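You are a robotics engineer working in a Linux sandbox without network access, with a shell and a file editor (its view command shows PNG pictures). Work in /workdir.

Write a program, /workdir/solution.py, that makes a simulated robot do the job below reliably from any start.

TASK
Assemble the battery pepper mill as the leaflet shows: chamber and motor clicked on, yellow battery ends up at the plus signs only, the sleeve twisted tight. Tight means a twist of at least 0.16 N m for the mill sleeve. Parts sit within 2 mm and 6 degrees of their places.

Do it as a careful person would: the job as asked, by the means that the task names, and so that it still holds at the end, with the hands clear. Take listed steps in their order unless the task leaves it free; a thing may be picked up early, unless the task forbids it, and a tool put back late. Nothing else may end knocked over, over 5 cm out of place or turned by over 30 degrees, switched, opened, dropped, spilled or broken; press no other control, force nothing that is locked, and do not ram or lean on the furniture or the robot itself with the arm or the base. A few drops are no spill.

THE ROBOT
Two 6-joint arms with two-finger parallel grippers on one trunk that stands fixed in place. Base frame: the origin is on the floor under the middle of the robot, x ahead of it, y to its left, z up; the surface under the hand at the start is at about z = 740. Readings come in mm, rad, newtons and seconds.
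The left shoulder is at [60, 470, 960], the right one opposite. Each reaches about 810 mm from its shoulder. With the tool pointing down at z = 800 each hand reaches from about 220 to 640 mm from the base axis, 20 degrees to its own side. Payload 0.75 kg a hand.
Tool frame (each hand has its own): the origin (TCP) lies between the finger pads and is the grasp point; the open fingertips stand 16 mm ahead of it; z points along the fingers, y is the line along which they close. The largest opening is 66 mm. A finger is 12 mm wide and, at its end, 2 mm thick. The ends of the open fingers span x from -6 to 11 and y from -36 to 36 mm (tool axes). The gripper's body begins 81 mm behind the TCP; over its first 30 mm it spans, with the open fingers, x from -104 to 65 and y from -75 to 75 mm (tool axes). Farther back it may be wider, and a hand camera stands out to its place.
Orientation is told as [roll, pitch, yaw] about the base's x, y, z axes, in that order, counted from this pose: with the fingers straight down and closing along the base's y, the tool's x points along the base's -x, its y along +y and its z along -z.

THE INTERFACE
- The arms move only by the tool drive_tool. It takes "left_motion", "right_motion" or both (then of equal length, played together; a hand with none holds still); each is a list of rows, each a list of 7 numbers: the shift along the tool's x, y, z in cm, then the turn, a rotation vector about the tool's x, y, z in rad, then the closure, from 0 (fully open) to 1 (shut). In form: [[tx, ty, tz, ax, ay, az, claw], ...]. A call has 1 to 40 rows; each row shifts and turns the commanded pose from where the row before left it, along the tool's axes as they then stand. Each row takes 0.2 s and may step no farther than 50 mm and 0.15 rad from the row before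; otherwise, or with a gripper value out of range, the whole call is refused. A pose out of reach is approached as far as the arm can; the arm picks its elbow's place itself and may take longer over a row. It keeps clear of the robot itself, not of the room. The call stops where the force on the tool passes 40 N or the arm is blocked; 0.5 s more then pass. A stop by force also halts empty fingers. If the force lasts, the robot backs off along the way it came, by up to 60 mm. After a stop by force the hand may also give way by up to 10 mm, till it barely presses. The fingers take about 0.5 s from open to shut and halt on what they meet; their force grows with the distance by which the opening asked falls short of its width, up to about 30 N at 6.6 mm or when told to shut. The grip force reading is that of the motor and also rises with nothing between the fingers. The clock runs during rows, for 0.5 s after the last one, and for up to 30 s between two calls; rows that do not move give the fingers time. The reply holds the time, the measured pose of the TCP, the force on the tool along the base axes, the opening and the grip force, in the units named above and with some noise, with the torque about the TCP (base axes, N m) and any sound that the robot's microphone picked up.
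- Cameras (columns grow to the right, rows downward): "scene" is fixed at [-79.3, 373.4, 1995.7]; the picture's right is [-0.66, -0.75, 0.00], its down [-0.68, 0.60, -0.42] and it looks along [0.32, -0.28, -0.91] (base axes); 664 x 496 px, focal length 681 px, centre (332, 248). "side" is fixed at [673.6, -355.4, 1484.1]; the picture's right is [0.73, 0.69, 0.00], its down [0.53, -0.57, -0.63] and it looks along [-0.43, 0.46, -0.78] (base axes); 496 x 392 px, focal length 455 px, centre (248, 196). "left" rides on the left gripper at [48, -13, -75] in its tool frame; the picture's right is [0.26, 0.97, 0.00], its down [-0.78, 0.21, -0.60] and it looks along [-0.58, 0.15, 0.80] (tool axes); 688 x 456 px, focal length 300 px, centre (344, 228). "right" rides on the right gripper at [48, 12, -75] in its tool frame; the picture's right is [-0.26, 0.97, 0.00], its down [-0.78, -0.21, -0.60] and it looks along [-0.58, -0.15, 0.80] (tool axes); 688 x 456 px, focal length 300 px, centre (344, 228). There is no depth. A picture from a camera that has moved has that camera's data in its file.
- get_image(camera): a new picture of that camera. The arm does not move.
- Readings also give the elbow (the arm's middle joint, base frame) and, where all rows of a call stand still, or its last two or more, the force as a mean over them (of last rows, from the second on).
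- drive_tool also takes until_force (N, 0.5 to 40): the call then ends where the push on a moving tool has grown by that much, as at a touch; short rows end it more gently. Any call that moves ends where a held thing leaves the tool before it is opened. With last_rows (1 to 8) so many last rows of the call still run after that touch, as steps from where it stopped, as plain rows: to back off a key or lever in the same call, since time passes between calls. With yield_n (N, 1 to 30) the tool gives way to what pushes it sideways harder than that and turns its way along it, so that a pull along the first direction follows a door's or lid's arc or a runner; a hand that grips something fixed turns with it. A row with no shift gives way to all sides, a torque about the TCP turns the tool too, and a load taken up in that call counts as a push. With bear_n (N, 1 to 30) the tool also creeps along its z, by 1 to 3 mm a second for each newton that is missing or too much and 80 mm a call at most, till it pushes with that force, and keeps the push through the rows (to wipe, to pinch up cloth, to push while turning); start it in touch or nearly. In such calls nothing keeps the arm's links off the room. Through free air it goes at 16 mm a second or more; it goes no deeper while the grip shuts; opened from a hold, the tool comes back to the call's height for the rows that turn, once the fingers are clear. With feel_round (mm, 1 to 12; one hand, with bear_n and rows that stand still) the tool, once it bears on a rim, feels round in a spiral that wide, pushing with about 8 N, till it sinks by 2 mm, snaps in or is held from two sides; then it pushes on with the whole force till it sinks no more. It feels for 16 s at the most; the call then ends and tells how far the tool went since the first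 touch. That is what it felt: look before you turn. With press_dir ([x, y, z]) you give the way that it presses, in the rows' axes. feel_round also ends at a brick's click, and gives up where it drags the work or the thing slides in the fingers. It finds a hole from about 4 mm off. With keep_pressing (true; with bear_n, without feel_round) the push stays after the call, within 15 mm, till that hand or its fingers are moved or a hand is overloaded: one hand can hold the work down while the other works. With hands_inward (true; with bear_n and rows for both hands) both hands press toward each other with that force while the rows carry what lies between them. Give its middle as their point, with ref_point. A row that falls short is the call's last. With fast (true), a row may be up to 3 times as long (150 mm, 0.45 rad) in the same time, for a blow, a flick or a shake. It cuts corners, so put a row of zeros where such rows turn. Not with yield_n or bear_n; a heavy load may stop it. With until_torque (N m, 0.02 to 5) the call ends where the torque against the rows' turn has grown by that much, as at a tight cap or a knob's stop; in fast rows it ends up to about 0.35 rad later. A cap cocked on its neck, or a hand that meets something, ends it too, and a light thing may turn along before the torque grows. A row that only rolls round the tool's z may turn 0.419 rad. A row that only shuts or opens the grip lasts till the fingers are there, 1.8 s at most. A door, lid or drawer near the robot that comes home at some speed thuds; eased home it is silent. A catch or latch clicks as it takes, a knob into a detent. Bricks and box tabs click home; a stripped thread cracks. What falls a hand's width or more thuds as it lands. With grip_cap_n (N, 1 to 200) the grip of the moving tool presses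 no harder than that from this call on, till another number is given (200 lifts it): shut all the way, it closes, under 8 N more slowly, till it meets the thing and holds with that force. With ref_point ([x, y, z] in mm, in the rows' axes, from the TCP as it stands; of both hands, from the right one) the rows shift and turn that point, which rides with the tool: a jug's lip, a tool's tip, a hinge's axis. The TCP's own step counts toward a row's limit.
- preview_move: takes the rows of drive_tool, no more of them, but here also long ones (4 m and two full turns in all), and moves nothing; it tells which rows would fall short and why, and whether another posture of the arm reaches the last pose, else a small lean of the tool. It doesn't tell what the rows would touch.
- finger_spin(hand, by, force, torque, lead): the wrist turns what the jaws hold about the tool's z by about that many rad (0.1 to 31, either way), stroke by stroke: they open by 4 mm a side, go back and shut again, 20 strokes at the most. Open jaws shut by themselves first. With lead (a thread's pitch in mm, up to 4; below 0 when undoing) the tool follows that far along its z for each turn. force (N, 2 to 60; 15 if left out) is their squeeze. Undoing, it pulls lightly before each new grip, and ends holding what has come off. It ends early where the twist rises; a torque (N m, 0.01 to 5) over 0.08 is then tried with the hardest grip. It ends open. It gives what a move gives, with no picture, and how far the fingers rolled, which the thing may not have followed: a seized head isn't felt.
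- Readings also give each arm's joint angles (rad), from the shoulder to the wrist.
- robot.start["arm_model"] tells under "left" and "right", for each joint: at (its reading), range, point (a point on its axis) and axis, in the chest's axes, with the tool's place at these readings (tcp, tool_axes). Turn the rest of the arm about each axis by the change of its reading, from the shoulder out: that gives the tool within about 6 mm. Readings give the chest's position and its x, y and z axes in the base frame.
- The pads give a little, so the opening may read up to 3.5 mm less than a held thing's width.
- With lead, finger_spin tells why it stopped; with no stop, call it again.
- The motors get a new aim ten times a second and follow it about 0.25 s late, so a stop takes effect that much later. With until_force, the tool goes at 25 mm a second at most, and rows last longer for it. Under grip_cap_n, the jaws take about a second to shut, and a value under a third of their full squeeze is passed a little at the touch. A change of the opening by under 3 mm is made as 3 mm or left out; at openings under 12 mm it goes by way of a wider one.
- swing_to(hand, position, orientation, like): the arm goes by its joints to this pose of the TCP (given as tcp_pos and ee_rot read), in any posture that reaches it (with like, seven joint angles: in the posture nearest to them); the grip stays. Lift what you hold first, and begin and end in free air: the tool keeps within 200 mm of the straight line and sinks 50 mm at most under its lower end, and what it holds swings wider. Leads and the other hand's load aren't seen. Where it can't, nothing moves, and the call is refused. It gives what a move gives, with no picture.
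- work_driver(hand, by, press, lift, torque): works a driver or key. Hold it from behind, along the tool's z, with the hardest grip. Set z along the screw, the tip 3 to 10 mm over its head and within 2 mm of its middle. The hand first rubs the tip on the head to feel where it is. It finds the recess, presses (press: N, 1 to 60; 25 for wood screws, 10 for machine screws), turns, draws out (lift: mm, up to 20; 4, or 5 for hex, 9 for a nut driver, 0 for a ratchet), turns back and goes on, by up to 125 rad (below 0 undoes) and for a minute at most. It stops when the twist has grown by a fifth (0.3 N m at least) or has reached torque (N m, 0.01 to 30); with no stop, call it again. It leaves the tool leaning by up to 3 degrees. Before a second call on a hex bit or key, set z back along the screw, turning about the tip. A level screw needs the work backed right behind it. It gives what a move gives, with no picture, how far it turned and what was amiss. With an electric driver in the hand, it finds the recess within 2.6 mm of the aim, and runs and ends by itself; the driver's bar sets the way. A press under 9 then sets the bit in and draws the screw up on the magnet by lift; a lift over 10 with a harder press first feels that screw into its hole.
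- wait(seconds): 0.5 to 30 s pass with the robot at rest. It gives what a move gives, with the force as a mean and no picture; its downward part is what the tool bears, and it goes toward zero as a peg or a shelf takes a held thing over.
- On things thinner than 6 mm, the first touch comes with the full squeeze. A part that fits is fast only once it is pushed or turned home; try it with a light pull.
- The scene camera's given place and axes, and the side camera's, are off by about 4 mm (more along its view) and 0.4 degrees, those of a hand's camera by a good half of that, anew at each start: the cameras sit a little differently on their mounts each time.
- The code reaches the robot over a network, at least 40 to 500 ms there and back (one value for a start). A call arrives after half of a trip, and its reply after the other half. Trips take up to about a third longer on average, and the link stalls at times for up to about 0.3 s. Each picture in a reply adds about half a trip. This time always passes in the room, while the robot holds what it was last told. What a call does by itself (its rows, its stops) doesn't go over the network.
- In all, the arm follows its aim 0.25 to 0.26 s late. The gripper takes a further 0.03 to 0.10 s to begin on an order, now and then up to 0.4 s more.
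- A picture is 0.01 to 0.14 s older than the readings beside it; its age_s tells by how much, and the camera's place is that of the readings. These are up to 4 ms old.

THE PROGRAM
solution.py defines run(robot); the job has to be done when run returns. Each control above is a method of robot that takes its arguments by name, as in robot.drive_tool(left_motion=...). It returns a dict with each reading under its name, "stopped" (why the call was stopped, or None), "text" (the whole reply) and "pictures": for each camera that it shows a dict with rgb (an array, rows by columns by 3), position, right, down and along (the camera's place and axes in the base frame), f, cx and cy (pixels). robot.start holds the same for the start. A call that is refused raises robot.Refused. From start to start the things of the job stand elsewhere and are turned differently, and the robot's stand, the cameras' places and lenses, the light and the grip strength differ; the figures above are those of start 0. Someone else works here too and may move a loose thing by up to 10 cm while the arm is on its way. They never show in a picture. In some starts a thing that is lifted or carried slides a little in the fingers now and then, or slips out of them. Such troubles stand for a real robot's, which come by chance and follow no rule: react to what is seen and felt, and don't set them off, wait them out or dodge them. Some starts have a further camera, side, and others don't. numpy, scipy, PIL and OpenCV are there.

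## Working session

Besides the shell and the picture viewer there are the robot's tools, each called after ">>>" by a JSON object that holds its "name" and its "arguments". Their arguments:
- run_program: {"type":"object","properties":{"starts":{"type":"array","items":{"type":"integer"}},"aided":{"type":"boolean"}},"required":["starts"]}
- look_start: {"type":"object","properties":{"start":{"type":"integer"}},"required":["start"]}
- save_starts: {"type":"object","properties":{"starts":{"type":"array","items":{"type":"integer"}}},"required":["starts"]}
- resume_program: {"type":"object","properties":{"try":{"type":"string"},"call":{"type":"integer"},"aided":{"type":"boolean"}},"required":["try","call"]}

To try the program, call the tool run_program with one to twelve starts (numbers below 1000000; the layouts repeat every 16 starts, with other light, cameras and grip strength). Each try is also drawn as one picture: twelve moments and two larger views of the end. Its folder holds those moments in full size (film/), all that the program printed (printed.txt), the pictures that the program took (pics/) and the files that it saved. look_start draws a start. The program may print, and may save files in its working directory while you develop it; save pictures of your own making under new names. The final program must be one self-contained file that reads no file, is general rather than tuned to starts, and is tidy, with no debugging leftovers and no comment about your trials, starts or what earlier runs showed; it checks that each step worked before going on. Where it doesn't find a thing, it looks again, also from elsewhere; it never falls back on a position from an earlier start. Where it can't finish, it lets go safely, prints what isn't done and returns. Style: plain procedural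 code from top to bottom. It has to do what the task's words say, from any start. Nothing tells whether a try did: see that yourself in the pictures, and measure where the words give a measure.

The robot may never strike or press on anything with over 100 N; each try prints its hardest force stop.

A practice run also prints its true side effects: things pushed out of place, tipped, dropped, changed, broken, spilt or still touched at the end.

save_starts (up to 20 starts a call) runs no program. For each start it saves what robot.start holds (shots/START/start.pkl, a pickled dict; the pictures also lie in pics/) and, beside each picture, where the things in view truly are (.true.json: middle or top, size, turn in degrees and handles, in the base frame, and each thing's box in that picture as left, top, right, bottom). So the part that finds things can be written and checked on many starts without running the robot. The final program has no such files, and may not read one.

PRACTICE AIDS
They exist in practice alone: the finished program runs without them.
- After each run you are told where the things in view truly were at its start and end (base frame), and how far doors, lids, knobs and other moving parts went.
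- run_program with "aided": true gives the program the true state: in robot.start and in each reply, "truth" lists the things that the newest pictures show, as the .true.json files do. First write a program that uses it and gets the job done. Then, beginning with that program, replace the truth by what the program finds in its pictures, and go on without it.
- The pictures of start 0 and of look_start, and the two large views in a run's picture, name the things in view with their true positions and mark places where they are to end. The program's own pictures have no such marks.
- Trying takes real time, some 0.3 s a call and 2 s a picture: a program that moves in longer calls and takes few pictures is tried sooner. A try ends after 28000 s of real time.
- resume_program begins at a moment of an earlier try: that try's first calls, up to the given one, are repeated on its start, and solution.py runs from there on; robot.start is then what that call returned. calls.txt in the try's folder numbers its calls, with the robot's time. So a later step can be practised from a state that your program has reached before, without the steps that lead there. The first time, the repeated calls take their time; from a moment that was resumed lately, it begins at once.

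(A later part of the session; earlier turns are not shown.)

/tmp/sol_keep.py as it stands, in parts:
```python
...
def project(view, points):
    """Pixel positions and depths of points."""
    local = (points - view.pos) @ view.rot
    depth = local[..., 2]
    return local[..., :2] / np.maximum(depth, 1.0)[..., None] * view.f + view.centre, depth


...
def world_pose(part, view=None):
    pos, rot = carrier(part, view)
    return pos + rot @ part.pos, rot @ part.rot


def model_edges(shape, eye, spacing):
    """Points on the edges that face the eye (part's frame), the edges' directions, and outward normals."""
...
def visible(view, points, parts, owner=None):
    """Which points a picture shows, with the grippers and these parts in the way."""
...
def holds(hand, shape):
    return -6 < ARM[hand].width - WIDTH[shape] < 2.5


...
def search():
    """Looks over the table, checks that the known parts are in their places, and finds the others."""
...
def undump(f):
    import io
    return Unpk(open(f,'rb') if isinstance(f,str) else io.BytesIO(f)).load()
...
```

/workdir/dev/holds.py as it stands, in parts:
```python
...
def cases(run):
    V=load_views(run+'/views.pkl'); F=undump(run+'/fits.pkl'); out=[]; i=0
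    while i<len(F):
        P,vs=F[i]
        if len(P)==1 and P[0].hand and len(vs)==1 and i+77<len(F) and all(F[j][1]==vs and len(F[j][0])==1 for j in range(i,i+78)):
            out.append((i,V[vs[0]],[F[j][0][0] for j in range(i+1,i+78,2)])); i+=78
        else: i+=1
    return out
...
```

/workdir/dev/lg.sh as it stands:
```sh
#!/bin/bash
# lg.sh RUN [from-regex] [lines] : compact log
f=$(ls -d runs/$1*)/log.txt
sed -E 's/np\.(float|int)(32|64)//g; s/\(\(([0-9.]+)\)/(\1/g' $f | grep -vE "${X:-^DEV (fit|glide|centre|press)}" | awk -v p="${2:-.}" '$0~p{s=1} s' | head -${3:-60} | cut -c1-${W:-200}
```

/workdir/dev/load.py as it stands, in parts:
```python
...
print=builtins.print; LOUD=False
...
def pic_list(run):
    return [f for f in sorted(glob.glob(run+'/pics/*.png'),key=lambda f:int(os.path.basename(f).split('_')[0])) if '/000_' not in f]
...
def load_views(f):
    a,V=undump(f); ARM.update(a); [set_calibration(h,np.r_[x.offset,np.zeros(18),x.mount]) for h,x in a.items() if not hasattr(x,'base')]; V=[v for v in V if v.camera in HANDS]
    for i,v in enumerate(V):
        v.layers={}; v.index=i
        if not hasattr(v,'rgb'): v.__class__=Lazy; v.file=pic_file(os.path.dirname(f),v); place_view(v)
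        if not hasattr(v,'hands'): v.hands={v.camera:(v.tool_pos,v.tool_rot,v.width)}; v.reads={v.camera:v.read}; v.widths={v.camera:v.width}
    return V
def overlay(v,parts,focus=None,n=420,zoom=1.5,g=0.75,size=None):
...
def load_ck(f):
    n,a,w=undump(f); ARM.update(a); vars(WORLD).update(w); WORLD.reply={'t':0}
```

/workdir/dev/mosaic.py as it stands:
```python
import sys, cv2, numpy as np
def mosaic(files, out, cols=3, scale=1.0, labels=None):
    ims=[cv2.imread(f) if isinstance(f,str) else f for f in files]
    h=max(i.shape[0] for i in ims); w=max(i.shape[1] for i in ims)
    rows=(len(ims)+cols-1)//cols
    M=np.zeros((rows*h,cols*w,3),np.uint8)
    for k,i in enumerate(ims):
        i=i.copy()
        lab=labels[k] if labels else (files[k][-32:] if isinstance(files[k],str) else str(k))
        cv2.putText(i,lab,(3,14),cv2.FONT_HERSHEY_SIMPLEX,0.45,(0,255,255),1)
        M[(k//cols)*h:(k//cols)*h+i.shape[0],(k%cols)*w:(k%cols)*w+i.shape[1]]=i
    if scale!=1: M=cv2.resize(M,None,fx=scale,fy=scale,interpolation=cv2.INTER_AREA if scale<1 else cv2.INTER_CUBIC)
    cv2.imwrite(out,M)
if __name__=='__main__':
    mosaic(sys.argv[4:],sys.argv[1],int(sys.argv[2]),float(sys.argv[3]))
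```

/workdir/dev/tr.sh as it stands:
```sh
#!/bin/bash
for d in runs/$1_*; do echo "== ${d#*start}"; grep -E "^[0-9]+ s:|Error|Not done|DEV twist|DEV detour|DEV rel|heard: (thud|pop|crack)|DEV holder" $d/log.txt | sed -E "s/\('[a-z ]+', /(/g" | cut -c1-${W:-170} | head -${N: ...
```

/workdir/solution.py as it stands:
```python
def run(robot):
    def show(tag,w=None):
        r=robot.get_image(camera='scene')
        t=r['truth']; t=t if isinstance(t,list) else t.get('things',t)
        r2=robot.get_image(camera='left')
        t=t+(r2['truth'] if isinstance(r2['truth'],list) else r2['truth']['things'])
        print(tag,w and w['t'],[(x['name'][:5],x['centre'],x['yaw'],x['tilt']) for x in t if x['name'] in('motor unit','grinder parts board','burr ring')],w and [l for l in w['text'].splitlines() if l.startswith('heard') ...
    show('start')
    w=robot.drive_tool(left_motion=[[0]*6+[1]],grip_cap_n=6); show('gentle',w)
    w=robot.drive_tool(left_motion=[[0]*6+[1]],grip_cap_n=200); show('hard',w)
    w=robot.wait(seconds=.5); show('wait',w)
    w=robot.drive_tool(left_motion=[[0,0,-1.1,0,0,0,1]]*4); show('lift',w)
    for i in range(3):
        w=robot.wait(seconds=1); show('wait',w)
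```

```bash
cd /workdir && cp /tmp/sol_keep.py solution.py; W=260 X='^DEV (fit|centre|press|labels)' dev/lg.sh 036_start178 'examine sleeve' 50
```

```text
DEV examine sleeve [(0.56, 390, 90), (0.33, 404, 89)] [-0.4 -0.1  0.1] [ 468.5 -195.2  775.4]
DEV plan sleeve 0.82 right (90, 4) 1410.2
DEV locate sleeve 1 1 0.62 0.41 0.61 0.62 0.63 0.07 0.62 best 0.62 [-0.2  0.1 -1.2] 0.0
DEV glide 59.5(2.6,0.0|-3) 59.7(2.2,0.0|-4) 53.1(0.2,0.0|-3) 44.5(1.4,0.0|1) 36.5(1.9,0.0|1) 29.1(1.1,0.0|4) 23.3(0.8,0.0|3) 16.4(1.3,0.0|4) 11.4(2.1,0.0|3) 7.7(0.6,0.0|3) 6.0(0.7,0.0|3) 4.5(0.5,0.0|3) 2.1(0.8,0.0|3) 1.0(0.3,0.0|3) -0.9(0.5,0.0|3)
DEV closed sleeve 49.5 31.2
DEV locate sleeve 1 1 0.08 0.08 0.08 0.11 0.08 0.24 0.08 0.24 0.06 0.05 0.06 0.11 best 0.58 [0. 0. 0.] 0.0
1446 s: the sleeve is not held as it should be
CHECKPOINT 23 call 938 t 1452.2
=== mill 9 [305.1  60.1 740.5] cpu 265 MB 474
DEV plan sleeve 0.98 right (90, 4) 1452.2
   #939 drive_tool {}: stopped in row 9 (right hand): the held thing left the tool; the commanded pose is now the measured one
1455 s: the right hand was stopped: stopped in row 9 (right hand): the held thing left the tool; the commanded pose is now the measured one
CHECKPOINT 24 call 944 t 1460.9
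=== mill 9 [305.1  60.1 740.5] cpu 266 MB 474
DEV locate battery 9 5 0.41 best 0.41 [-0.8  0.9  0.6] 0.3
DEV locate battery 9 5 0.06 best 0.41 [0. 0. 0.] 0.0
DEV locate battery 9 5 0.04 best 0.41 [0. 0. 0.] 0.0
DEV locate battery 9 5 0.05 best 0.41 [0. 0. 0.] 0.0
DEV seated? [(0.05, 483), (0.03, 496), (0.06, 504), (0.05, 506), (0.05, 502), (0.06, 517), (0.07, 521), (0.05, 529), (0.04, 527), (0.05, 490), (0.03, 466), (0.04, 454)] 
DEV found sleeve [([305.0, 7.0, 766.0], 0.79)]
CHECKPOINT 25 call 1028 t 1581.1
=== mill 9 [304.3  60.9 741.1] cpu 277 MB 493
DEV locate sleeve 1 2 0.61 0.63 0.61 0.61 0.60 0.61 0.61 best 0.61 [-0.1 -0.2  0.7] 0.1
DEV examine sleeve [(0.63, 372, 90), (0.36, 433, 90)] [ 0.  0. -0.] [305.    6.9 766.3]
DEV plan sleeve 0.0 None None 1596.5
DEV detour 0.0 None None sleeve
1596 s: there is no way to take the sleeve to its place
CHECKPOINT 26 call 1038 t 1604.8
=== mill 9 [304.3  60.9 741.1] cpu 284 MB 493
DEV locate sleeve 1 2 0.63 0.63 0.63 0.63 0.46 0.59 0.63 best 0.63 [ 0.1 -0.   0.1] 0.1
DEV examine sleeve [(0.63, 411, 90), (0.35, 457, 89)] [0. 0. 0.] [305.2   6.9 766.4]
DEV plan sleeve 0.0 None None 1621.0
DEV detour 0.0 None None sleeve
1621 s: there is no way to take the sleeve to its place
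CHECKPOINT 27 call 1049 t 1629.6
=== mill 9 [304.3  60.9 741.1] cpu 291 MB 493
DEV locate sleeve 1 2 0.65 0.41 0.65 0.65 0.60 0.60 0.65 best 0.65 [ 0.1  0.3 -0.3] 0.1
DEV examine sleeve [(0.65, 401, 90), (0.42, 367, 90)] [ 0. -0.  0.] [305.3   7.1 766.1]
DEV plan sleeve 0.0 None None 1639.5
DEV detour 0.0 None None sleeve
1640 s: there is no way to take the sleeve to its place
CHECKPOINT 28 call 1059 t 1648.1
=== mill 9 [304.3  60.9 741.1] cpu 299 MB 493
DEV locate sleeve 1 2 0.58 0.59 0.58 0.59 0.58 0.58 0.58 best 0.58 [-0.  -0.4  0.4] 0.0
DEV examine sleeve [(0.59, 429, 90), (0.37, 408, 89)] [0. 0. 0.] [305.2   6.7 766.5]
DEV plan sleeve 0.0 None None 1658.2
DEV detour 0.0 None None sleeve
1658 s: there is no way to take the sleeve to its place
CHECKPOINT 29 call 1069 t 1666.8
=== mill 9 [304.3  60.9 741.1] cpu 306 MB 493
```

```bash
cd /workdir && sed -n 926,945p runs/036_start178/calls.txt | tr '\n' ';'; cat dev/holds.py; python3 - <<'E'
exec(open('dev/load.py').read())
run='runs/036_start178'
calls=[int(l.split()[0]) for l in open(run+'/calls.txt') if 'get_image' in l]
for f,n in zip(pic_list(run),calls):
    if 900<n<955: print(n,f)
E
```

```text
926 1435.3 s drive_tool;927 1436.2 s drive_tool;928 1437.1 s drive_tool;929 1438.0 s drive_tool;930 1440.7 s drive_tool;931 1442.0 s drive_tool;932 1443.2 s wait;933 1445.2 s drive_tool;934 1446.4 s wait;935 1446.6 s get_image;936 1449.8 s wait;937 1451.0 s wait;938 1452.2 s wait;939 1455.4 s drive_tool;940 1456.6 s wait;941 1457.5 s drive_tool;942 1458.5 s drive_tool;943 1459.7 s wait;944 1460.9 s wait;945 1463.6 s drive_tool;# collects the check_hold cases of runs: (part before, view)
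exec(open('dev/load.py').read())
def cases(run):
    V=load_views(run+'/views.pkl'); F=undump(run+'/fits.pkl'); out=[]; i=0
    while i<len(F):
        P,vs=F[i]
        if len(P)==1 and P[0].hand and len(vs)==1 and i+77<len(F) and all(F[j][1]==vs and len(F[j][0])==1 for j in range(i,i+78)):
            out.append((i,V[vs[0]],[F[j][0][0] for j in range(i+1,i+78,2)])); i+=78
        else: i+=1
    return out
if __name__=='__main__':
    ims=[];labs=[]
    for r in sys.argv[1:]:
        for i,v,T in cases(glob.glob('runs/%s*'%r)[0]):
            b=max(range(39),key=lambda k:T[k].score-0.04*(k>0))
            print(r,i,T[0].shape.name,'first %.2f/%d'%(T[0].score,T[0].support),'best',b,'%.2f/%d'%(T[b].score,T[b].support),round(np.degrees(angle_between(T[0].rot[:,2],T[b].rot[:,2]))))
            if b and len(ims)<12:
                for k in (0,b): ims.append(overlay(v,[T[k]],focus=T[k],n=300,zoom=1.7)); labs.append('%s %d k%d %.2f'%(r[-3:],i,k,T[k].score))
    mosaic(ims,'dev/m1.png',4,labels=labs)
902 runs/036_start178/pics/962_right.png
906 runs/036_start178/pics/966_right.png
911 runs/036_start178/pics/971_right.png
935 runs/036_start178/pics/995_right.png
949 runs/036_start178/pics/1009_left.png
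952 runs/036_start178/pics/1012_left.png
```

```bash
cd /workdir && python3 - <<'E'
exec(open('dev/load.py').read())
run='runs/036_start178'
V=load_views(run+'/views.pkl')
load_ck(run+'/ck_23.pkl')
s=ARM['right'].held
print(s.pos,s.rot[:,2],s.reach,ARM['right'].width)
vs=[v for v in V if v.n in (902,906,911,935)]
ims=[cv2.imread(v.file) for v in vs]
ims.append(overlay(vs[-1],[s],n=456,zoom=1.6))
mosaic(ims,'dev/m1.png',3,.75)
E
```

```text
[86.2   0.    2.25] [-1. -0. -0.] 4 49.5
```

View /workdir/dev/m1.png

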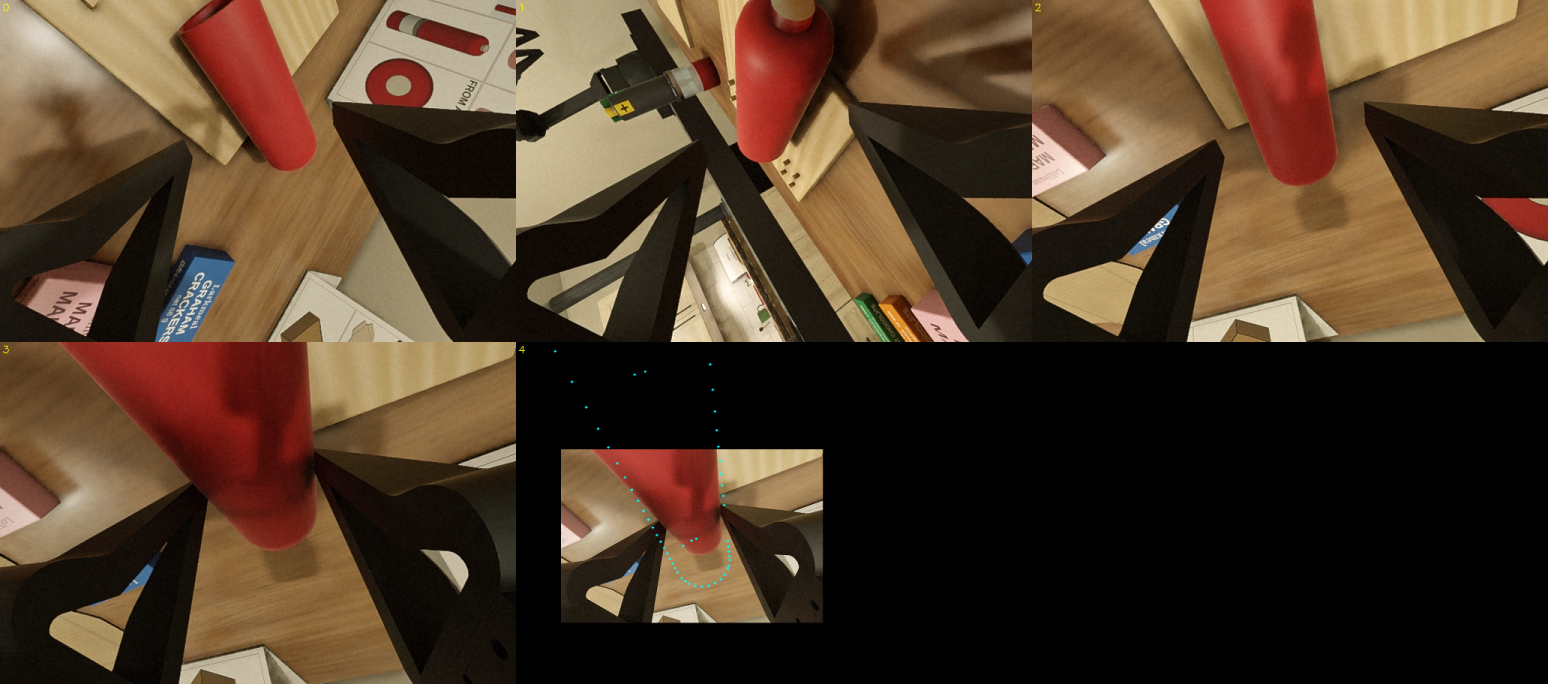

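```bash
cd /workdir && grep -E "^[0-9]+ s:.*(slid|not held|left the tool|is not where|not seen)" runs/03[3-6]_*/log.txt | sed 's/runs\///; s/\/log.txt//' | cut -c1-130; cat dev/src/f_fit.py | sed -n 1,208p
```

```text
034_start129:898 s: the battery is not where it was taken to be
034_start131:812 s: the battery is not where it was taken to be
034_start137:209 s: the foot is not where it was taken to be
034_start137:945 s: the battery is not where it was taken to be
034_start138:1081 s: the battery is not where it was taken to be
034_start140:1382 s: the battery is not where it was taken to be
034_start143:758 s: the motor is not held as it should be
034_start143:768 s: the motor is not held as it should be
034_start143:774 s: the motor is not held as it should be
034_start143:781 s: the motor is not held as it should be
034_start143:789 s: the motor is not held as it should be
034_start143:796 s: the motor is not held as it should be
034_start143:801 s: the motor is not held as it should be
034_start143:809 s: the motor is not held as it should be
034_start143:815 s: the motor is not held as it should be
034_start143:821 s: the motor is not held as it should be
034_start143:828 s: the motor is not held as it should be
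034_start143:843 s: the motor is not held as it should be
035_start145:1688 s: the mill is not where it was taken to be
035_start147:254 s: the burr ring is not where it was taken to be
035_start153:410 s: the chamber is not where it was taken to be
035_start153:1279 s: the battery is not where it was taken to be
035_start154:1204 s: the sleeve is not where it was taken to be
035_start159:238 s: the burr ring is not seen where it lay a moment ago
035_start159:255 s: the burr ring is not where it was taken to be
035_start159:1135 s: the battery has slid in the fingers
035_start159:1152 s: the battery has slid in the fingers
035_start159:1239 s: the battery has slid in the fingers
035_start159:1304 s: the battery has slid in the fingers
035_start159:1331 s: the battery is not where it was taken to be
035_start159:1557 s: the battery is not where it was taken to be
035_start160:765 s: the battery has slid in the fingers
035_start162:604 s: the motor is not where it was taken to be
036_start178:576 s: the motor is not where it was taken to be
036_start178:1446 s: the sleeve is not held as it should be
036_start178:1455 s: the right hand was stopped: stopped in row 9 (right hand): the held thing left the tool; the commanded pose i
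036_start180:539 s: the motor is not where it was taken to be
036_start182:1705 s: the sleeve is not held as it should be
036_start182:1730 s: the mill is not where it was taken to be
036_start182:1888 s: the mill is not where it was taken to be
036_start182:2044 s: the sleeve is not held as it should be
036_start182:2087 s: the sleeve is not where it was taken to be
036_start184:242 s: the burr ring is not seen where it lay a moment ago
036_start184:260 s: the burr ring is not where it was taken to be
036_start184:722 s: the motor is not where it was taken to be
036_start186:148 s: the foot is not where it was taken to be
# ---------------------------------------------------------------- fitting a part to pictures

MARCH = np.r_[np.arange(1.0, 8, 1.0), 8 * 1.12 ** np.arange(24)]


def new_part(shape, pos, rot):
    """A part whose pose is given in the base frame, or in the tool frame of the hand that holds it."""
    return Record(shape=shape, pos=np.array(pos, float), rot=rot, hand=None, score=0.0, support=0, checks=0)


def middle(part):
    return part.pos + part.rot[:, 2] * part.shape.height / 2


def carrier(part, view=None):
    """The frame that a part's pose is given in, now or at the time of a picture."""
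    if part.hand is None:
        return np.zeros(3), np.eye(3)
    return tool_pose(part.hand) if view is None else view.hands[part.hand][:2]


def world_pose(part, view=None):
    pos, rot = carrier(part, view)
    return pos + rot @ part.pos, rot @ part.rot


def model_edges(shape, eye, spacing):
    """Points on the edges that face the eye (part's frame), the edges' directions, and outward normals."""
    count = int(np.clip(2 * np.pi * shape.radius / spacing, 16, 72))
    azimuth = (np.arange(count) + 0.5)[:, None] * 2 * np.pi / count
    sight = np.stack(np.broadcast_arrays(eye[0] * np.cos(azimuth) + eye[1] * np.sin(azimuth), eye[2]),
                     axis=-1) - shape.corners
    way_in, normal_in = np.roll(shape.ways, 1, axis=0), np.roll(shape.normals, 1, axis=0)
    bisector = unit(normal_in + shape.normals)
    before, after, across = ((sight * n).sum(axis=-1) > 0 for n in (normal_in, shape.normals, bisector))
    early = shape.corners - shape.chamfers[:, None] * way_in
    late = shape.corners + shape.chamfers[:, None] * shape.ways
    on_wall = np.where(np.abs(normal_in[:, :1]) > np.abs(shape.normals[:, :1]), early, late)
    spot = np.where((before == after)[..., None], 0.7 * on_wall + 0.15 * (early + late),
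                    np.where((before == across)[..., None], late, early))
    shown = np.where(shape.smooth, before ^ after, before | after) & (shape.corners[:, 0] > 0)
    shown &= np.diff(np.floor(np.arange(count + 1)[:, None] * shape.corners[:, 0] / shape.radius), axis=0) > 0
    points = [ring_points(spot[..., 0], spot[..., 1], azimuth)[shown]]
    ways = [ring_points(np.ones(len(early)), 0.0, azimuth + np.pi / 2)[shown]]
    normals = [ring_points(bisector[:, 0], bisector[:, 1], azimuth)[shown]]
    for a, b, normal in zip(late, np.roll(early, -1, axis=0), shape.normals):
        cosine = (a[0] - normal[1] * (eye[2] - a[1]) / max(normal[0], 1e-6)) / max(np.hypot(*eye[:2]), 1e-6)
        if normal[0] > 0.3 and abs(cosine) < 0.97:
            count = int(norm(b - a) * min(2 * np.hypot(*unit(eye - [0, 0, a[1]])[:2]), 1) / spacing + 0.7)
            line = a + (b - a) * (np.arange(count)[:, None] + 0.5) / max(count, 1)
            for angle in np.arctan2(eye[1], eye[0]) + np.arccos(cosine) * np.array([1, -1]):
                points.append(ring_points(line[:, 0], line[:, 1], angle))
                ways.append(np.tile(ring_points(*unit(b - a), angle), (count, 1)))
                normals.append(np.tile(ring_points(*normal, angle), (count, 1)))
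    edges = np.array([np.concatenate(points), np.concatenate(ways), np.concatenate(normals)])
    if shape.marks is not None:
        facing = (unit(eye - shape.marks[0]) * shape.marks[2]).sum(axis=1) > 0.25
        edges = np.concatenate([edges, shape.marks[:, facing]], axis=1)
    return edges


def behind_part(part, view, points, own=False):
    """Which points (base frame) a part hides in a picture. The chamber's own edges show through its plastic."""
    pos, rot = world_pose(part, view)
    local, shape = (points - pos) @ rot, part.shape
    toward = unit((view.pos - pos) @ rot - local)
    centre = np.array([0, 0, shape.height / 2]) - local
    along, size = (centre * toward).sum(axis=1), np.hypot(shape.radius, shape.height / 2)
    near = ((centre ** 2).sum(axis=1) - along ** 2 < size ** 2) & (along > -size)
    lengths = (along[near, None] - size).clip(min=0) + MARCH
    marched = local[near, None] + lengths[..., None] * toward[near, None]
    inside = shape_distance(shape, marched) < 0
    if shape is CHAMBER and own:
        inside &= marched[..., 2] > 37
    near[near] = inside.any(axis=1)
    return near


def visible(view, points, parts, owner=None):
    """Which points a picture shows, with the grippers and these parts in the way."""
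    shown = in_picture(view, *project(view, points))
    shown[shown] = ~behind_grippers(view, points[shown])
    for part in parts:
        shown[shown] = ~behind_part(part, view, points[shown], part is owner)
    return shown


def turn_to_labels(motor, views, others):
    """Turns the motor's model about its axis until its labels lie on those in the pictures; tells if they do."""
    azimuths = np.radians(np.arange(0, 360, 3))
    sign, seen = np.zeros(len(azimuths)), np.zeros(len(azimuths))
    for view, height in itertools.product(views, (LABEL_FROM + 3, LABEL_TO - 3)):
        pos, rot = world_pose(motor, view)
        points = pos + ring_points(23.0, height, azimuths) @ rot.T
        facing = (unit(view.pos - points) * (ring_points(1.0, 0.0, azimuths) @ rot.T)).sum(axis=1)
        weight, pixels = facing.clip(min=0) * visible(view, points, others), project(view, points)[0][None]
        sign += weight * (sample(layers(view)['yellow'], pixels) - sample(layers(view)['green'], pixels))[0] / 255
        seen += weight
    off = azimuths[:60, None] - azimuths
    pattern = np.sign(np.cos(2 * off)) * (np.abs(wrap(4 * off)) < 4 * LABEL_SPAN)
    match = 2 * pattern @ sign - np.abs(pattern) @ seen
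    if np.abs(sign).sum() > 3:
        motor.rot = motor.rot @ about(2, wrap(2 * azimuths[match.argmax()]) / 2)
    print('DEV labels', np.abs(sign).sum().round(1), (pattern[match.argmax()] @ sign).round(1), seen.sum().round(1)) if LOUD > 1 else 0  # DEV
    return pattern[match.argmax()] @ sign > max(0.6 * np.abs(sign).sum(), 6)


def edge_evidence(part, pivot, view, drift, others, spread):
    """For each visible edge point: how it moves with the pose and with the picture, and the edges near it.

    The drift is the number of pixels by which the whole picture is taken to be shifted.
    """
    pos, rot = world_pose(part, view)
    origin, frame = carrier(part, view)
    pixel_size = max(norm(origin + frame @ middle(part) - view.pos), 60) / view.f
    points, ways, normals = (a @ rot.T for a in model_edges(part.shape, (view.pos - pos) @ rot, 4 * pixel_size))
    keep = visible(view, pos + points + 0.6 * normals, others, part)
    if keep.sum() < 6:
        return None
    points, ways = pos + points[keep], ways[keep]
    pixels, depth = project(view, points)
    by_point = pixel_slopes(view, pixels, depth)
    along = unit(np.einsum('nij,nj->ni', by_point, ways))
    across = along[:, ::-1] * [1, -1]
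    by_shift = np.einsum('ni,nij->nj', across, by_point)
    slopes = np.c_[by_shift @ frame, np.cross(points - origin - frame @ pivot, by_shift) @ frame, across]
    reach = int(np.clip(2 * np.percentile(norm(slopes * spread), 80) + 3, 4, 30))
    offsets = np.arange(-reach, reach + 1.0)
    line = (pixels + drift)[:, None] + offsets[:, None] * across[:, None]
    strip = [sample(layers(view)['tone'], line + k * along[:, None]) for k in (-1.5, 0, 1.5)]
    strength = norm(np.gradient(sum(strip), axis=1)) / 3
    lengthwise = norm(strip[2] - strip[0]) / 3
    left, mid, right = strength[:, :-2], strength[:, 1:-1], strength[:, 2:]
    clean = (mid - 1.5 * lengthwise[:, 1:-1]).clip(min=0)
    weight = np.where((mid > left) & (mid >= right), clean ** 2 / (clean ** 2 + 3.0 ** 2), 0)
    colours = [colour for zone in part.shape.zones for colour in zone[0]]
    if 'steel' not in colours:
        likeness = sample(colour_map(view, colours), line)
        weight *= 0.2 + 0.8 * ndimage.maximum_filter1d(likeness, 5, axis=1)[:, 1:-1] / 255
    found = offsets[1:-1] + np.clip(0.5 * (left - right) / np.minimum(left - 2 * mid + right, -1e-6), -1, 1)
    best = np.argsort(-weight, axis=1)[:, :5]
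    return slopes, np.take_along_axis(found, best, axis=1), np.take_along_axis(weight, best, axis=1)


def best_shift(slopes, found, weight, pull, starts):
    """The change that lays most edge points on edges, in units of its spread, tried from several starts."""
    slopes, found, weight = (a.astype(np.float32) for a in (slopes, found, weight))
    shift = np.random.default_rng(0).normal(size=(starts, len(pull))).astype(np.float32)
    shift[0] = 0
    for width in (3.0, 2.5, 2.0, 1.6, 1.3, 1.0, 0.8, 0.7) if starts > 1 else (1.0, 0.8, 0.7, 0.7):
        match = weight / (1 + ((found - (shift @ slopes.T)[:, :, None]) / (2 * width)) ** 2) ** 3
        kept = np.argsort(-match.max(axis=2).mean(axis=1))[:max(1, len(shift) * 3 // 4)]
        share = match[kept] / (match[kept].sum(axis=2, keepdims=True) + 0.3) / (10 * width ** 2)
        normal = (slopes.T * share.sum(axis=2)[:, None]) @ slopes + np.eye(len(pull))
        shift = np.linalg.solve(normal, ((share * found).sum(axis=2) @ slopes + pull)[..., None])[..., 0]
        shift = shift.astype(np.float32)
    return shift[0], np.linalg.inv(normal[0])


def fit_groups(groups, views, others=(), slop=0.4, starts=30):
    """Moves rigid groups of parts to where their edges lie in the pictures, and scores each part from 0 to 1.

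    A group is a list of parts with its spread, which tells how far it may be off: shifts, and turns
    about its first part's middle, in its carrier's axes. All pictures but the last may themselves
    be off by the slop. Gives the covariance of the groups' poses.
    """
    parts, first = [part for group, _ in groups for part in group], 6 * len(groups)
    others = parts + [other for other in others if other not in parts]
    slops = [slop * view.f / max(norm(world_pose(parts[0], view)[0] - view.pos), 80) for view in views[:-1]]
    spreads = np.concatenate([spread for _, spread in groups] + [np.repeat(slops + [1e-3], 2)])
    total = np.zeros(len(spreads))
    for stage in range(3):
        evidence = []
        for (g, (group, _)), (v, view) in itertools.product(enumerate(groups), enumerate(views)):
            columns = np.r_[6 * g:6 * g + 6, first + 2 * v:first + 2 * v + 2]
            for part in group:
                part.score, part.support = 0.0, 0
                seen = edge_evidence(part, middle(group[0]), view, total[columns[6:]], others,
                                     spreads[columns] * (stage == 0))
                if seen:
                    evidence.append((np.full(len(seen[0]), parts.index(part)),
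                                     seen[0] @ np.diag(spreads)[columns], *seen[1:]))
        if not evidence:
            return np.diag(spreads[:first] ** 2)
        owner, slopes, found, weight = (np.concatenate(e) for e in zip(*evidence))
        some = slice(None, None, len(slopes) // 700 + 1 if stage == 0 else 1)
        shift, doubt = best_shift(slopes[some], found[some], weight[some], -total / spreads, 1 if stage else starts)
        total += shift * spreads
        for (group, _), change in zip(groups, (shift * spreads)[:first].reshape(-1, 6)):
            centre, rot = middle(group[0]), turn(change[3:])
            for part in group:
                part.pos, part.rot = centre + change[:3] + rot @ (part.pos - centre), rot @ part.rot
    match = (weight / (1 + ((found - (slopes @ shift)[:, None]) / 1.6) ** 2) ** 2).max(axis=1)
    for i, part in enumerate(parts):
        part.support = (owner == i).sum()
        part.score = match[owner == i].sum() / (part.support + 10)
    print('DEV fit', [(p.shape.name, round(float(p.score), 2), int(p.support)) for p in parts], (total[:first].reshape(-1, 6) * [1, 1, 1, 57.3, 57.3, 57.3]).round(1).tolist(), total[first:-2].round(1)) if LOUD else 0  # DEV
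    return (doubt * np.outer(spreads, spreads))[:first, :first]


def fit_part(part, views, shift, swing, others=(), **options):
    """Fits one part that may be off by about this shift and swing in any direction. Gives its score."""
    if part.shape is MOTOR:
        turn_to_labels(part, views, [other for other in others if other is not part])
    fit_groups([([part], np.r_[np.ones(3) * shift, np.ones(3) * swing])], views, others, **options)
    return part.score
```

```bash
cd /workdir && for d in runs/036_* runs/035_*; do echo "== $d"; grep -E "^DEV locate .* 1 1 ([0-9.]+ ){12}best" $d/log.txt | awk '{print}' | python3 -c "
import sys,re
o=[]
for l in sys.stdin:
    m=re.search(r'locate (.*?) 1 1 (\S+).*best (\S+) \[(.*)\] (\S+)',l)
    d=[float(x) for x in m[4].split()]
    if max(map(abs,d))>2.2 or float(m[5])>4 or float(m[2])<.3: o.append('%s %s/%s %s %s'%(m[1],m[2],m[3],d,m[5]))
print('; '.join(o))
"; done; W=200 X='^DEV (fit|centre|press|labels|glide)' dev/lg.sh 036_start182 'examine sleeve' 70 | grep -v "^===\|CHECK"
```

```text
== runs/036_start176
sleeve 0.62/0.62 [-2.6, -0.1, -0.6] 0.9
== runs/036_start178
burr ring 0.63/0.63 [0.7, -0.1, 3.0] 2.4; motor 0.42/0.42 [2.5, 0.2, 2.4] 0.4; motor 0.36/0.36 [-3.7, -0.0, -0.5] 0.6; sleeve 0.08/0.58 [0.0, 0.0, 0.0] 0.0
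== runs/036_start180

== runs/036_start181

== runs/036_start182
sleeve 0.21/0.55 [0.0, 0.0, 0.0] 0.0; sleeve 0.26/0.30 [0.0, 0.0, 0.0] 0.0
== runs/036_start183
sleeve 0.55/0.55 [2.8, -0.2, 2.2] 1.1
== runs/036_start184
battery 0.59/0.59 [0.2, -0.2, -0.9] 4.3
== runs/036_start186
sleeve 0.69/0.69 [-2.8, 0.0, -0.2] 0.1
== runs/036_start190

== runs/036_start191
sleeve 0.46/0.46 [-2.3, 0.3, -1.4] 0.3
== runs/035_start145
motor 0.38/0.38 [-2.8, 0.1, 0.8] 0.7
== runs/035_start147

== runs/035_start153
burr ring 0.66/0.66 [0.3, -0.0, 2.3] 0.9; motor 0.47/0.47 [-1.1, 0.0, -5.7] 1.9; battery 0.62/0.62 [-2.5, -0.1, 2.1] 0.9
== runs/035_start154
battery 0.52/0.53 [0.7, -0.1, -1.5] 4.2
== runs/035_start156

== runs/035_start159
foot 0.53/0.53 [0.2, 0.3, 3.8] 3.9; battery 0.35/0.47 [-2.0, -0.1, 9.5] 97.0; battery 0.54/0.65 [3.4, 0.2, -9.5] 96.9; battery 0.14/0.48 [2.9, 0.4, 9.3] 95.2; battery 0.60/0.61 [-3.9, 0.6, 9.4] 0.3; battery 0.52/0.52 [-5.0, 0.0, 0.8] 1.8
== runs/035_start160
battery 0.48/0.50 [-10.3, 0.3, 5.5] 56.1
== runs/035_start162
battery 0.51/0.51 [0.5, 0.0, -1.1] 4.4
DEV examine sleeve [(0.56, 457, 88), (0.4, 426, 91)] [-0.2 -0.2 -0.7] [ 459.1 -111.5  773.8]
DEV plan sleeve 0.9 right (45, 4) 1665.7
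DEV locate sleeve 1 1 0.51 0.50 0.50 0.50 0.33 0.51 0.51 best 0.51 [ 1.1 -0.5 -0.3] 0.6
DEV closed sleeve 49.3 31.3
DEV locate sleeve 1 1 0.21 0.04 0.08 0.05 0.05 0.11 0.02 0.01 0.01 0.01 0.01 0.02 best 0.55 [0. 0. 0.] 0.0
1705 s: the sleeve is not held as it should be
DEV plan sleeve 0.98 right (45, 4) 1711.4
DEV locate sleeve 1 1 0.30 0.04 0.08 0.11 0.05 0.10 0.02 0.03 0.02 0.02 0.02 0.03 best 0.30 [ 1.   0.  -0.6] 0.2
DEV locate battery 9 2 0.21 0.07 0.07 0.20 0.07 0.21 0.20 best 0.42 [0. 0. 0.] 0.0
1730 s: the mill is not where it was taken to be
DEV locate battery 9 5 0.47 best 0.47 [ 0.3 -0.6  0.1] 0.3
DEV locate battery 9 2 0.02 best 0.42 [0. 0. 0.] 0.0
DEV locate battery 9 5 0.03 best 0.42 [0. 0. 0.] 0.0
DEV locate battery 9 5 0.02 best 0.42 [0. 0. 0.] 0.0
DEV locate battery 9 5 0.03 best 0.42 [0. 0. 0.] 0.0
DEV locate battery 9 4 0.01 best 0.42 [0. 0. 0.] 0.0
DEV locate battery 9 5 0.03 best 0.42 [0. 0. 0.] 0.0
DEV locate battery 9 5 0.02 best 0.42 [0. 0. 0.] 0.0
DEV locate battery 9 3 0.05 best 0.42 [0. 0. 0.] 0.0
DEV plan sleeve 0.98 right (45, 4) 1871.7
DEV locate sleeve 1 1 0.30 0.06 0.09 0.03 0.05 0.11 0.02 0.03 0.02 0.02 0.02 0.03 best 0.30 [-0.4 -0.1  0. ] 0.1
DEV locate battery 9 2 0.25 0.09 0.26 0.08 0.09 0.22 0.08 best 0.47 [0. 0. 0.] 0.0
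1888 s: the mill is not where it was taken to be
DEV locate battery 9 5 0.47 best 0.47 [-0.5 -0.7  0. ] 0.3
DEV locate battery 9 4 0.04 best 0.47 [0. 0. 0.] 0.0
DEV locate battery 9 5 0.04 best 0.47 [0. 0. 0.] 0.0
DEV locate battery 9 5 0.02 best 0.47 [0. 0. 0.] 0.0
DEV locate battery 9 5 0.02 best 0.47 [0. 0. 0.] 0.0
DEV locate battery 9 5 0.04 best 0.47 [0. 0. 0.] 0.0
DEV locate battery 9 4 0.02 best 0.47 [0. 0. 0.] 0.0
DEV locate battery 9 5 0.01 best 0.47 [0. 0. 0.] 0.0
DEV locate battery 9 4 0.02 best 0.47 [0. 0. 0.] 0.0
DEV locate sleeve 1 1 0.26 0.17 0.13 0.04 0.06 0.13 0.02 0.02 0.03 0.02 0.02 0.02 best 0.30 [0. 0. 0.] 0.0
2044 s: the sleeve is not held as it should be
2087 s: the sleeve is not where it was taken to be
DEV locate battery 9 4 0.48 best 0.48 [ 0.7  0.6 -0.1] 0.4
DEV locate battery 9 5 0.06 best 0.47 [0. 0. 0.] 0.0
DEV locate battery 9 5 0.03 best 0.47 [0. 0. 0.] 0.0
DEV locate battery 9 5 0.04 best 0.47 [0. 0. 0.] 0.0
DEV locate battery 9 5 0.03 best 0.47 [0. 0. 0.] 0.0
DEV seated? [(0.04, 350), (0.02, 355), (0.01, 351), (0.01, 352), (0.01, 344), (0.01, 325), (0.01, 292), (0.01, 276), (0.02, 255), (0.01, 240), (0.02, 230), (0.03, 213)] 
DEV found sleeve [([493.0, -227.0, 764.0], 0.6)]
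DEV locate sleeve 1 2 0.52 0.49 0.49 0.52 0.50 0.48 0.52 best 0.52 [-0.9  0.4  0.6] 0.4
DEV examine sleeve [(0.49, 413, 90), (0.3, 524, 90)] [ 0.5  0.2 -0. ] [ 492.6 -226.2  765.1]
DEV plan sleeve 0.82 right (75, 4) 2245.6
DEV locate sleeve 1 1 0.71 0.40 0.67 0.71 0.58 0.70 0.71 best 0.71 [-0.3 -1.  -0.3] 0.4
DEV closed sleeve 49.9 31.9
DEV locate sleeve 1 1 0.43 0.41 0.42 0.04 0.07 0.04 0.04 0.07 0.03 0.06 0.03 0.06 best 0.43 [-0.  -0.4  0.1] 0.4
DEV locate sleeve 1 1 0.51 0.48 0.50 0.07 0.14 0.04 0.04 0.07 0.03 0.08 0.05 0.06 best 0.51 [-1.7  0.   0.4] 0.3
DEV locate battery 9 2 0.37 0.38 0.38 0.38 0.38 0.37 0.37 best 0.37 [-0.6  2.1  0.1] 0.5
DEV lined [True, True, True] [ 0.2 -0.3 -0.9] 0.53 0.39
DEV height -0.2 entry 91 goal 0.0 [-0.3  0.1  3.4]
DEV locate sleeve 10 2 0.52 0.52 0.52 0.52 0.52 0.52 0.52 best 0.52 [-0.2  0.5  0.3] 0.2
DEV seated? [(0.62, 326), (0.53, 286), (0.52, 263), (0.51, 247), (0.49, 224), (0.46, 207), (0.45, 184), (0.4, 165), (0.37, 147), (0.32, 122), (0.34, 94), (0.2, 144)] 
```

```bash
cd /workdir && grep -n "CHECKPOINT\|^[0-9]* s:" runs/036_start182/log.txt | sed -n '28,50p' | cut -c1-100; cat > /tmp/a4.py <<'E'
exec(open('dev/holds.py').read().split("if __name__")[0])
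ims=[];labs=[]
for r in ('036_start178','036_start182'):
    run='runs/'+r
    C=[c for c in cases(run) if c[2][0].shape is SLEEVE]
    F=undump(run+'/fits.pkl')
    for i,v,T in C:
        p=T[0]
        print(r,i,v.n,v.file,p.pos.round(1),p.rot[:,2].round(2),round(p.score,2),p.support)
        ims.append(np.clip((cv2.imread(v.file)/255.)**.7*260,0,255).astype(np.uint8)); labs.append('%s %d %.2f'%(r,v.n,p.score))
        im=ims[-1]
        pp,R=world_pose(p,v); P,W,N=model_edges(p.shape,(v.pos-pp)@R,1.5)[:3]; P=P@R.T+pp
        k=visible(v,P+0.6*N@R.T,[p],p)
        for x in project(v,P[k])[0]: cv2.circle(im,(int(x[0]),int(x[1])),1,(255,255,0),-1)
mosaic(ims,'dev/m1.png',3,.75,labels=labs)
E
python3 /tmp/a4.py
```

```text
2780:CHECKPOINT 24 call 957 t 1711.4
2877:1730 s: the mill is not where it was taken to be
2878:CHECKPOINT 25 call 969 t 1736.4
2907:CHECKPOINT 26 call 1050 t 1871.7
3004:1888 s: the mill is not where it was taken to be
3005:CHECKPOINT 27 call 1061 t 1895.2
3034:CHECKPOINT 28 call 1145 t 2039.1
3115:2044 s: the sleeve is not held as it should be
3117:2087 s: the sleeve is not where it was taken to be
3118:CHECKPOINT 29 call 1183 t 2091.3
3157:CHECKPOINT 30 call 1267 t 2232.3
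3376:CHECKPOINT 31 call 1347 t 2347.6
3408:CHECKPOINT 32 call 1355 t 2363.3
3478:CHECKPOINT 33 call 1555 t 2642.5
036_start178 2334 935 runs/036_start178/pics/995_right.png [85.8 -1.4 12.6] [-1.    0.01 -0.02] 0.08 166
036_start182 2434 954 runs/036_start182/pics/1017_right.png [-61.2   0.4  59.8] [ 0.73 -0.   -0.68] 0.21 161
036_start182 2512 961 runs/036_start182/pics/1024_right.png [-57.    0.2  61.9] [ 0.71 -0.   -0.71] 0.3 160
036_start182 2622 1053 runs/036_start182/pics/1118_right.png [-57.4   0.3  61.9] [ 0.71 -0.   -0.71] 0.3 162
036_start182 2732 1148 runs/036_start182/pics/1215_right.png [-55.8   0.1  62.8] [ 0.7  -0.   -0.72] 0.26 162
036_start182 2871 1299 runs/036_start182/pics/1368_right.png [-79.8  -0.7  25.7] [ 0.97  0.   -0.25] 0.43 209
036_start182 2949 1303 runs/036_start182/pics/1372_right.png [-81.4  -0.4  26.4] [ 0.97  0.   -0.26] 0.51 211
```

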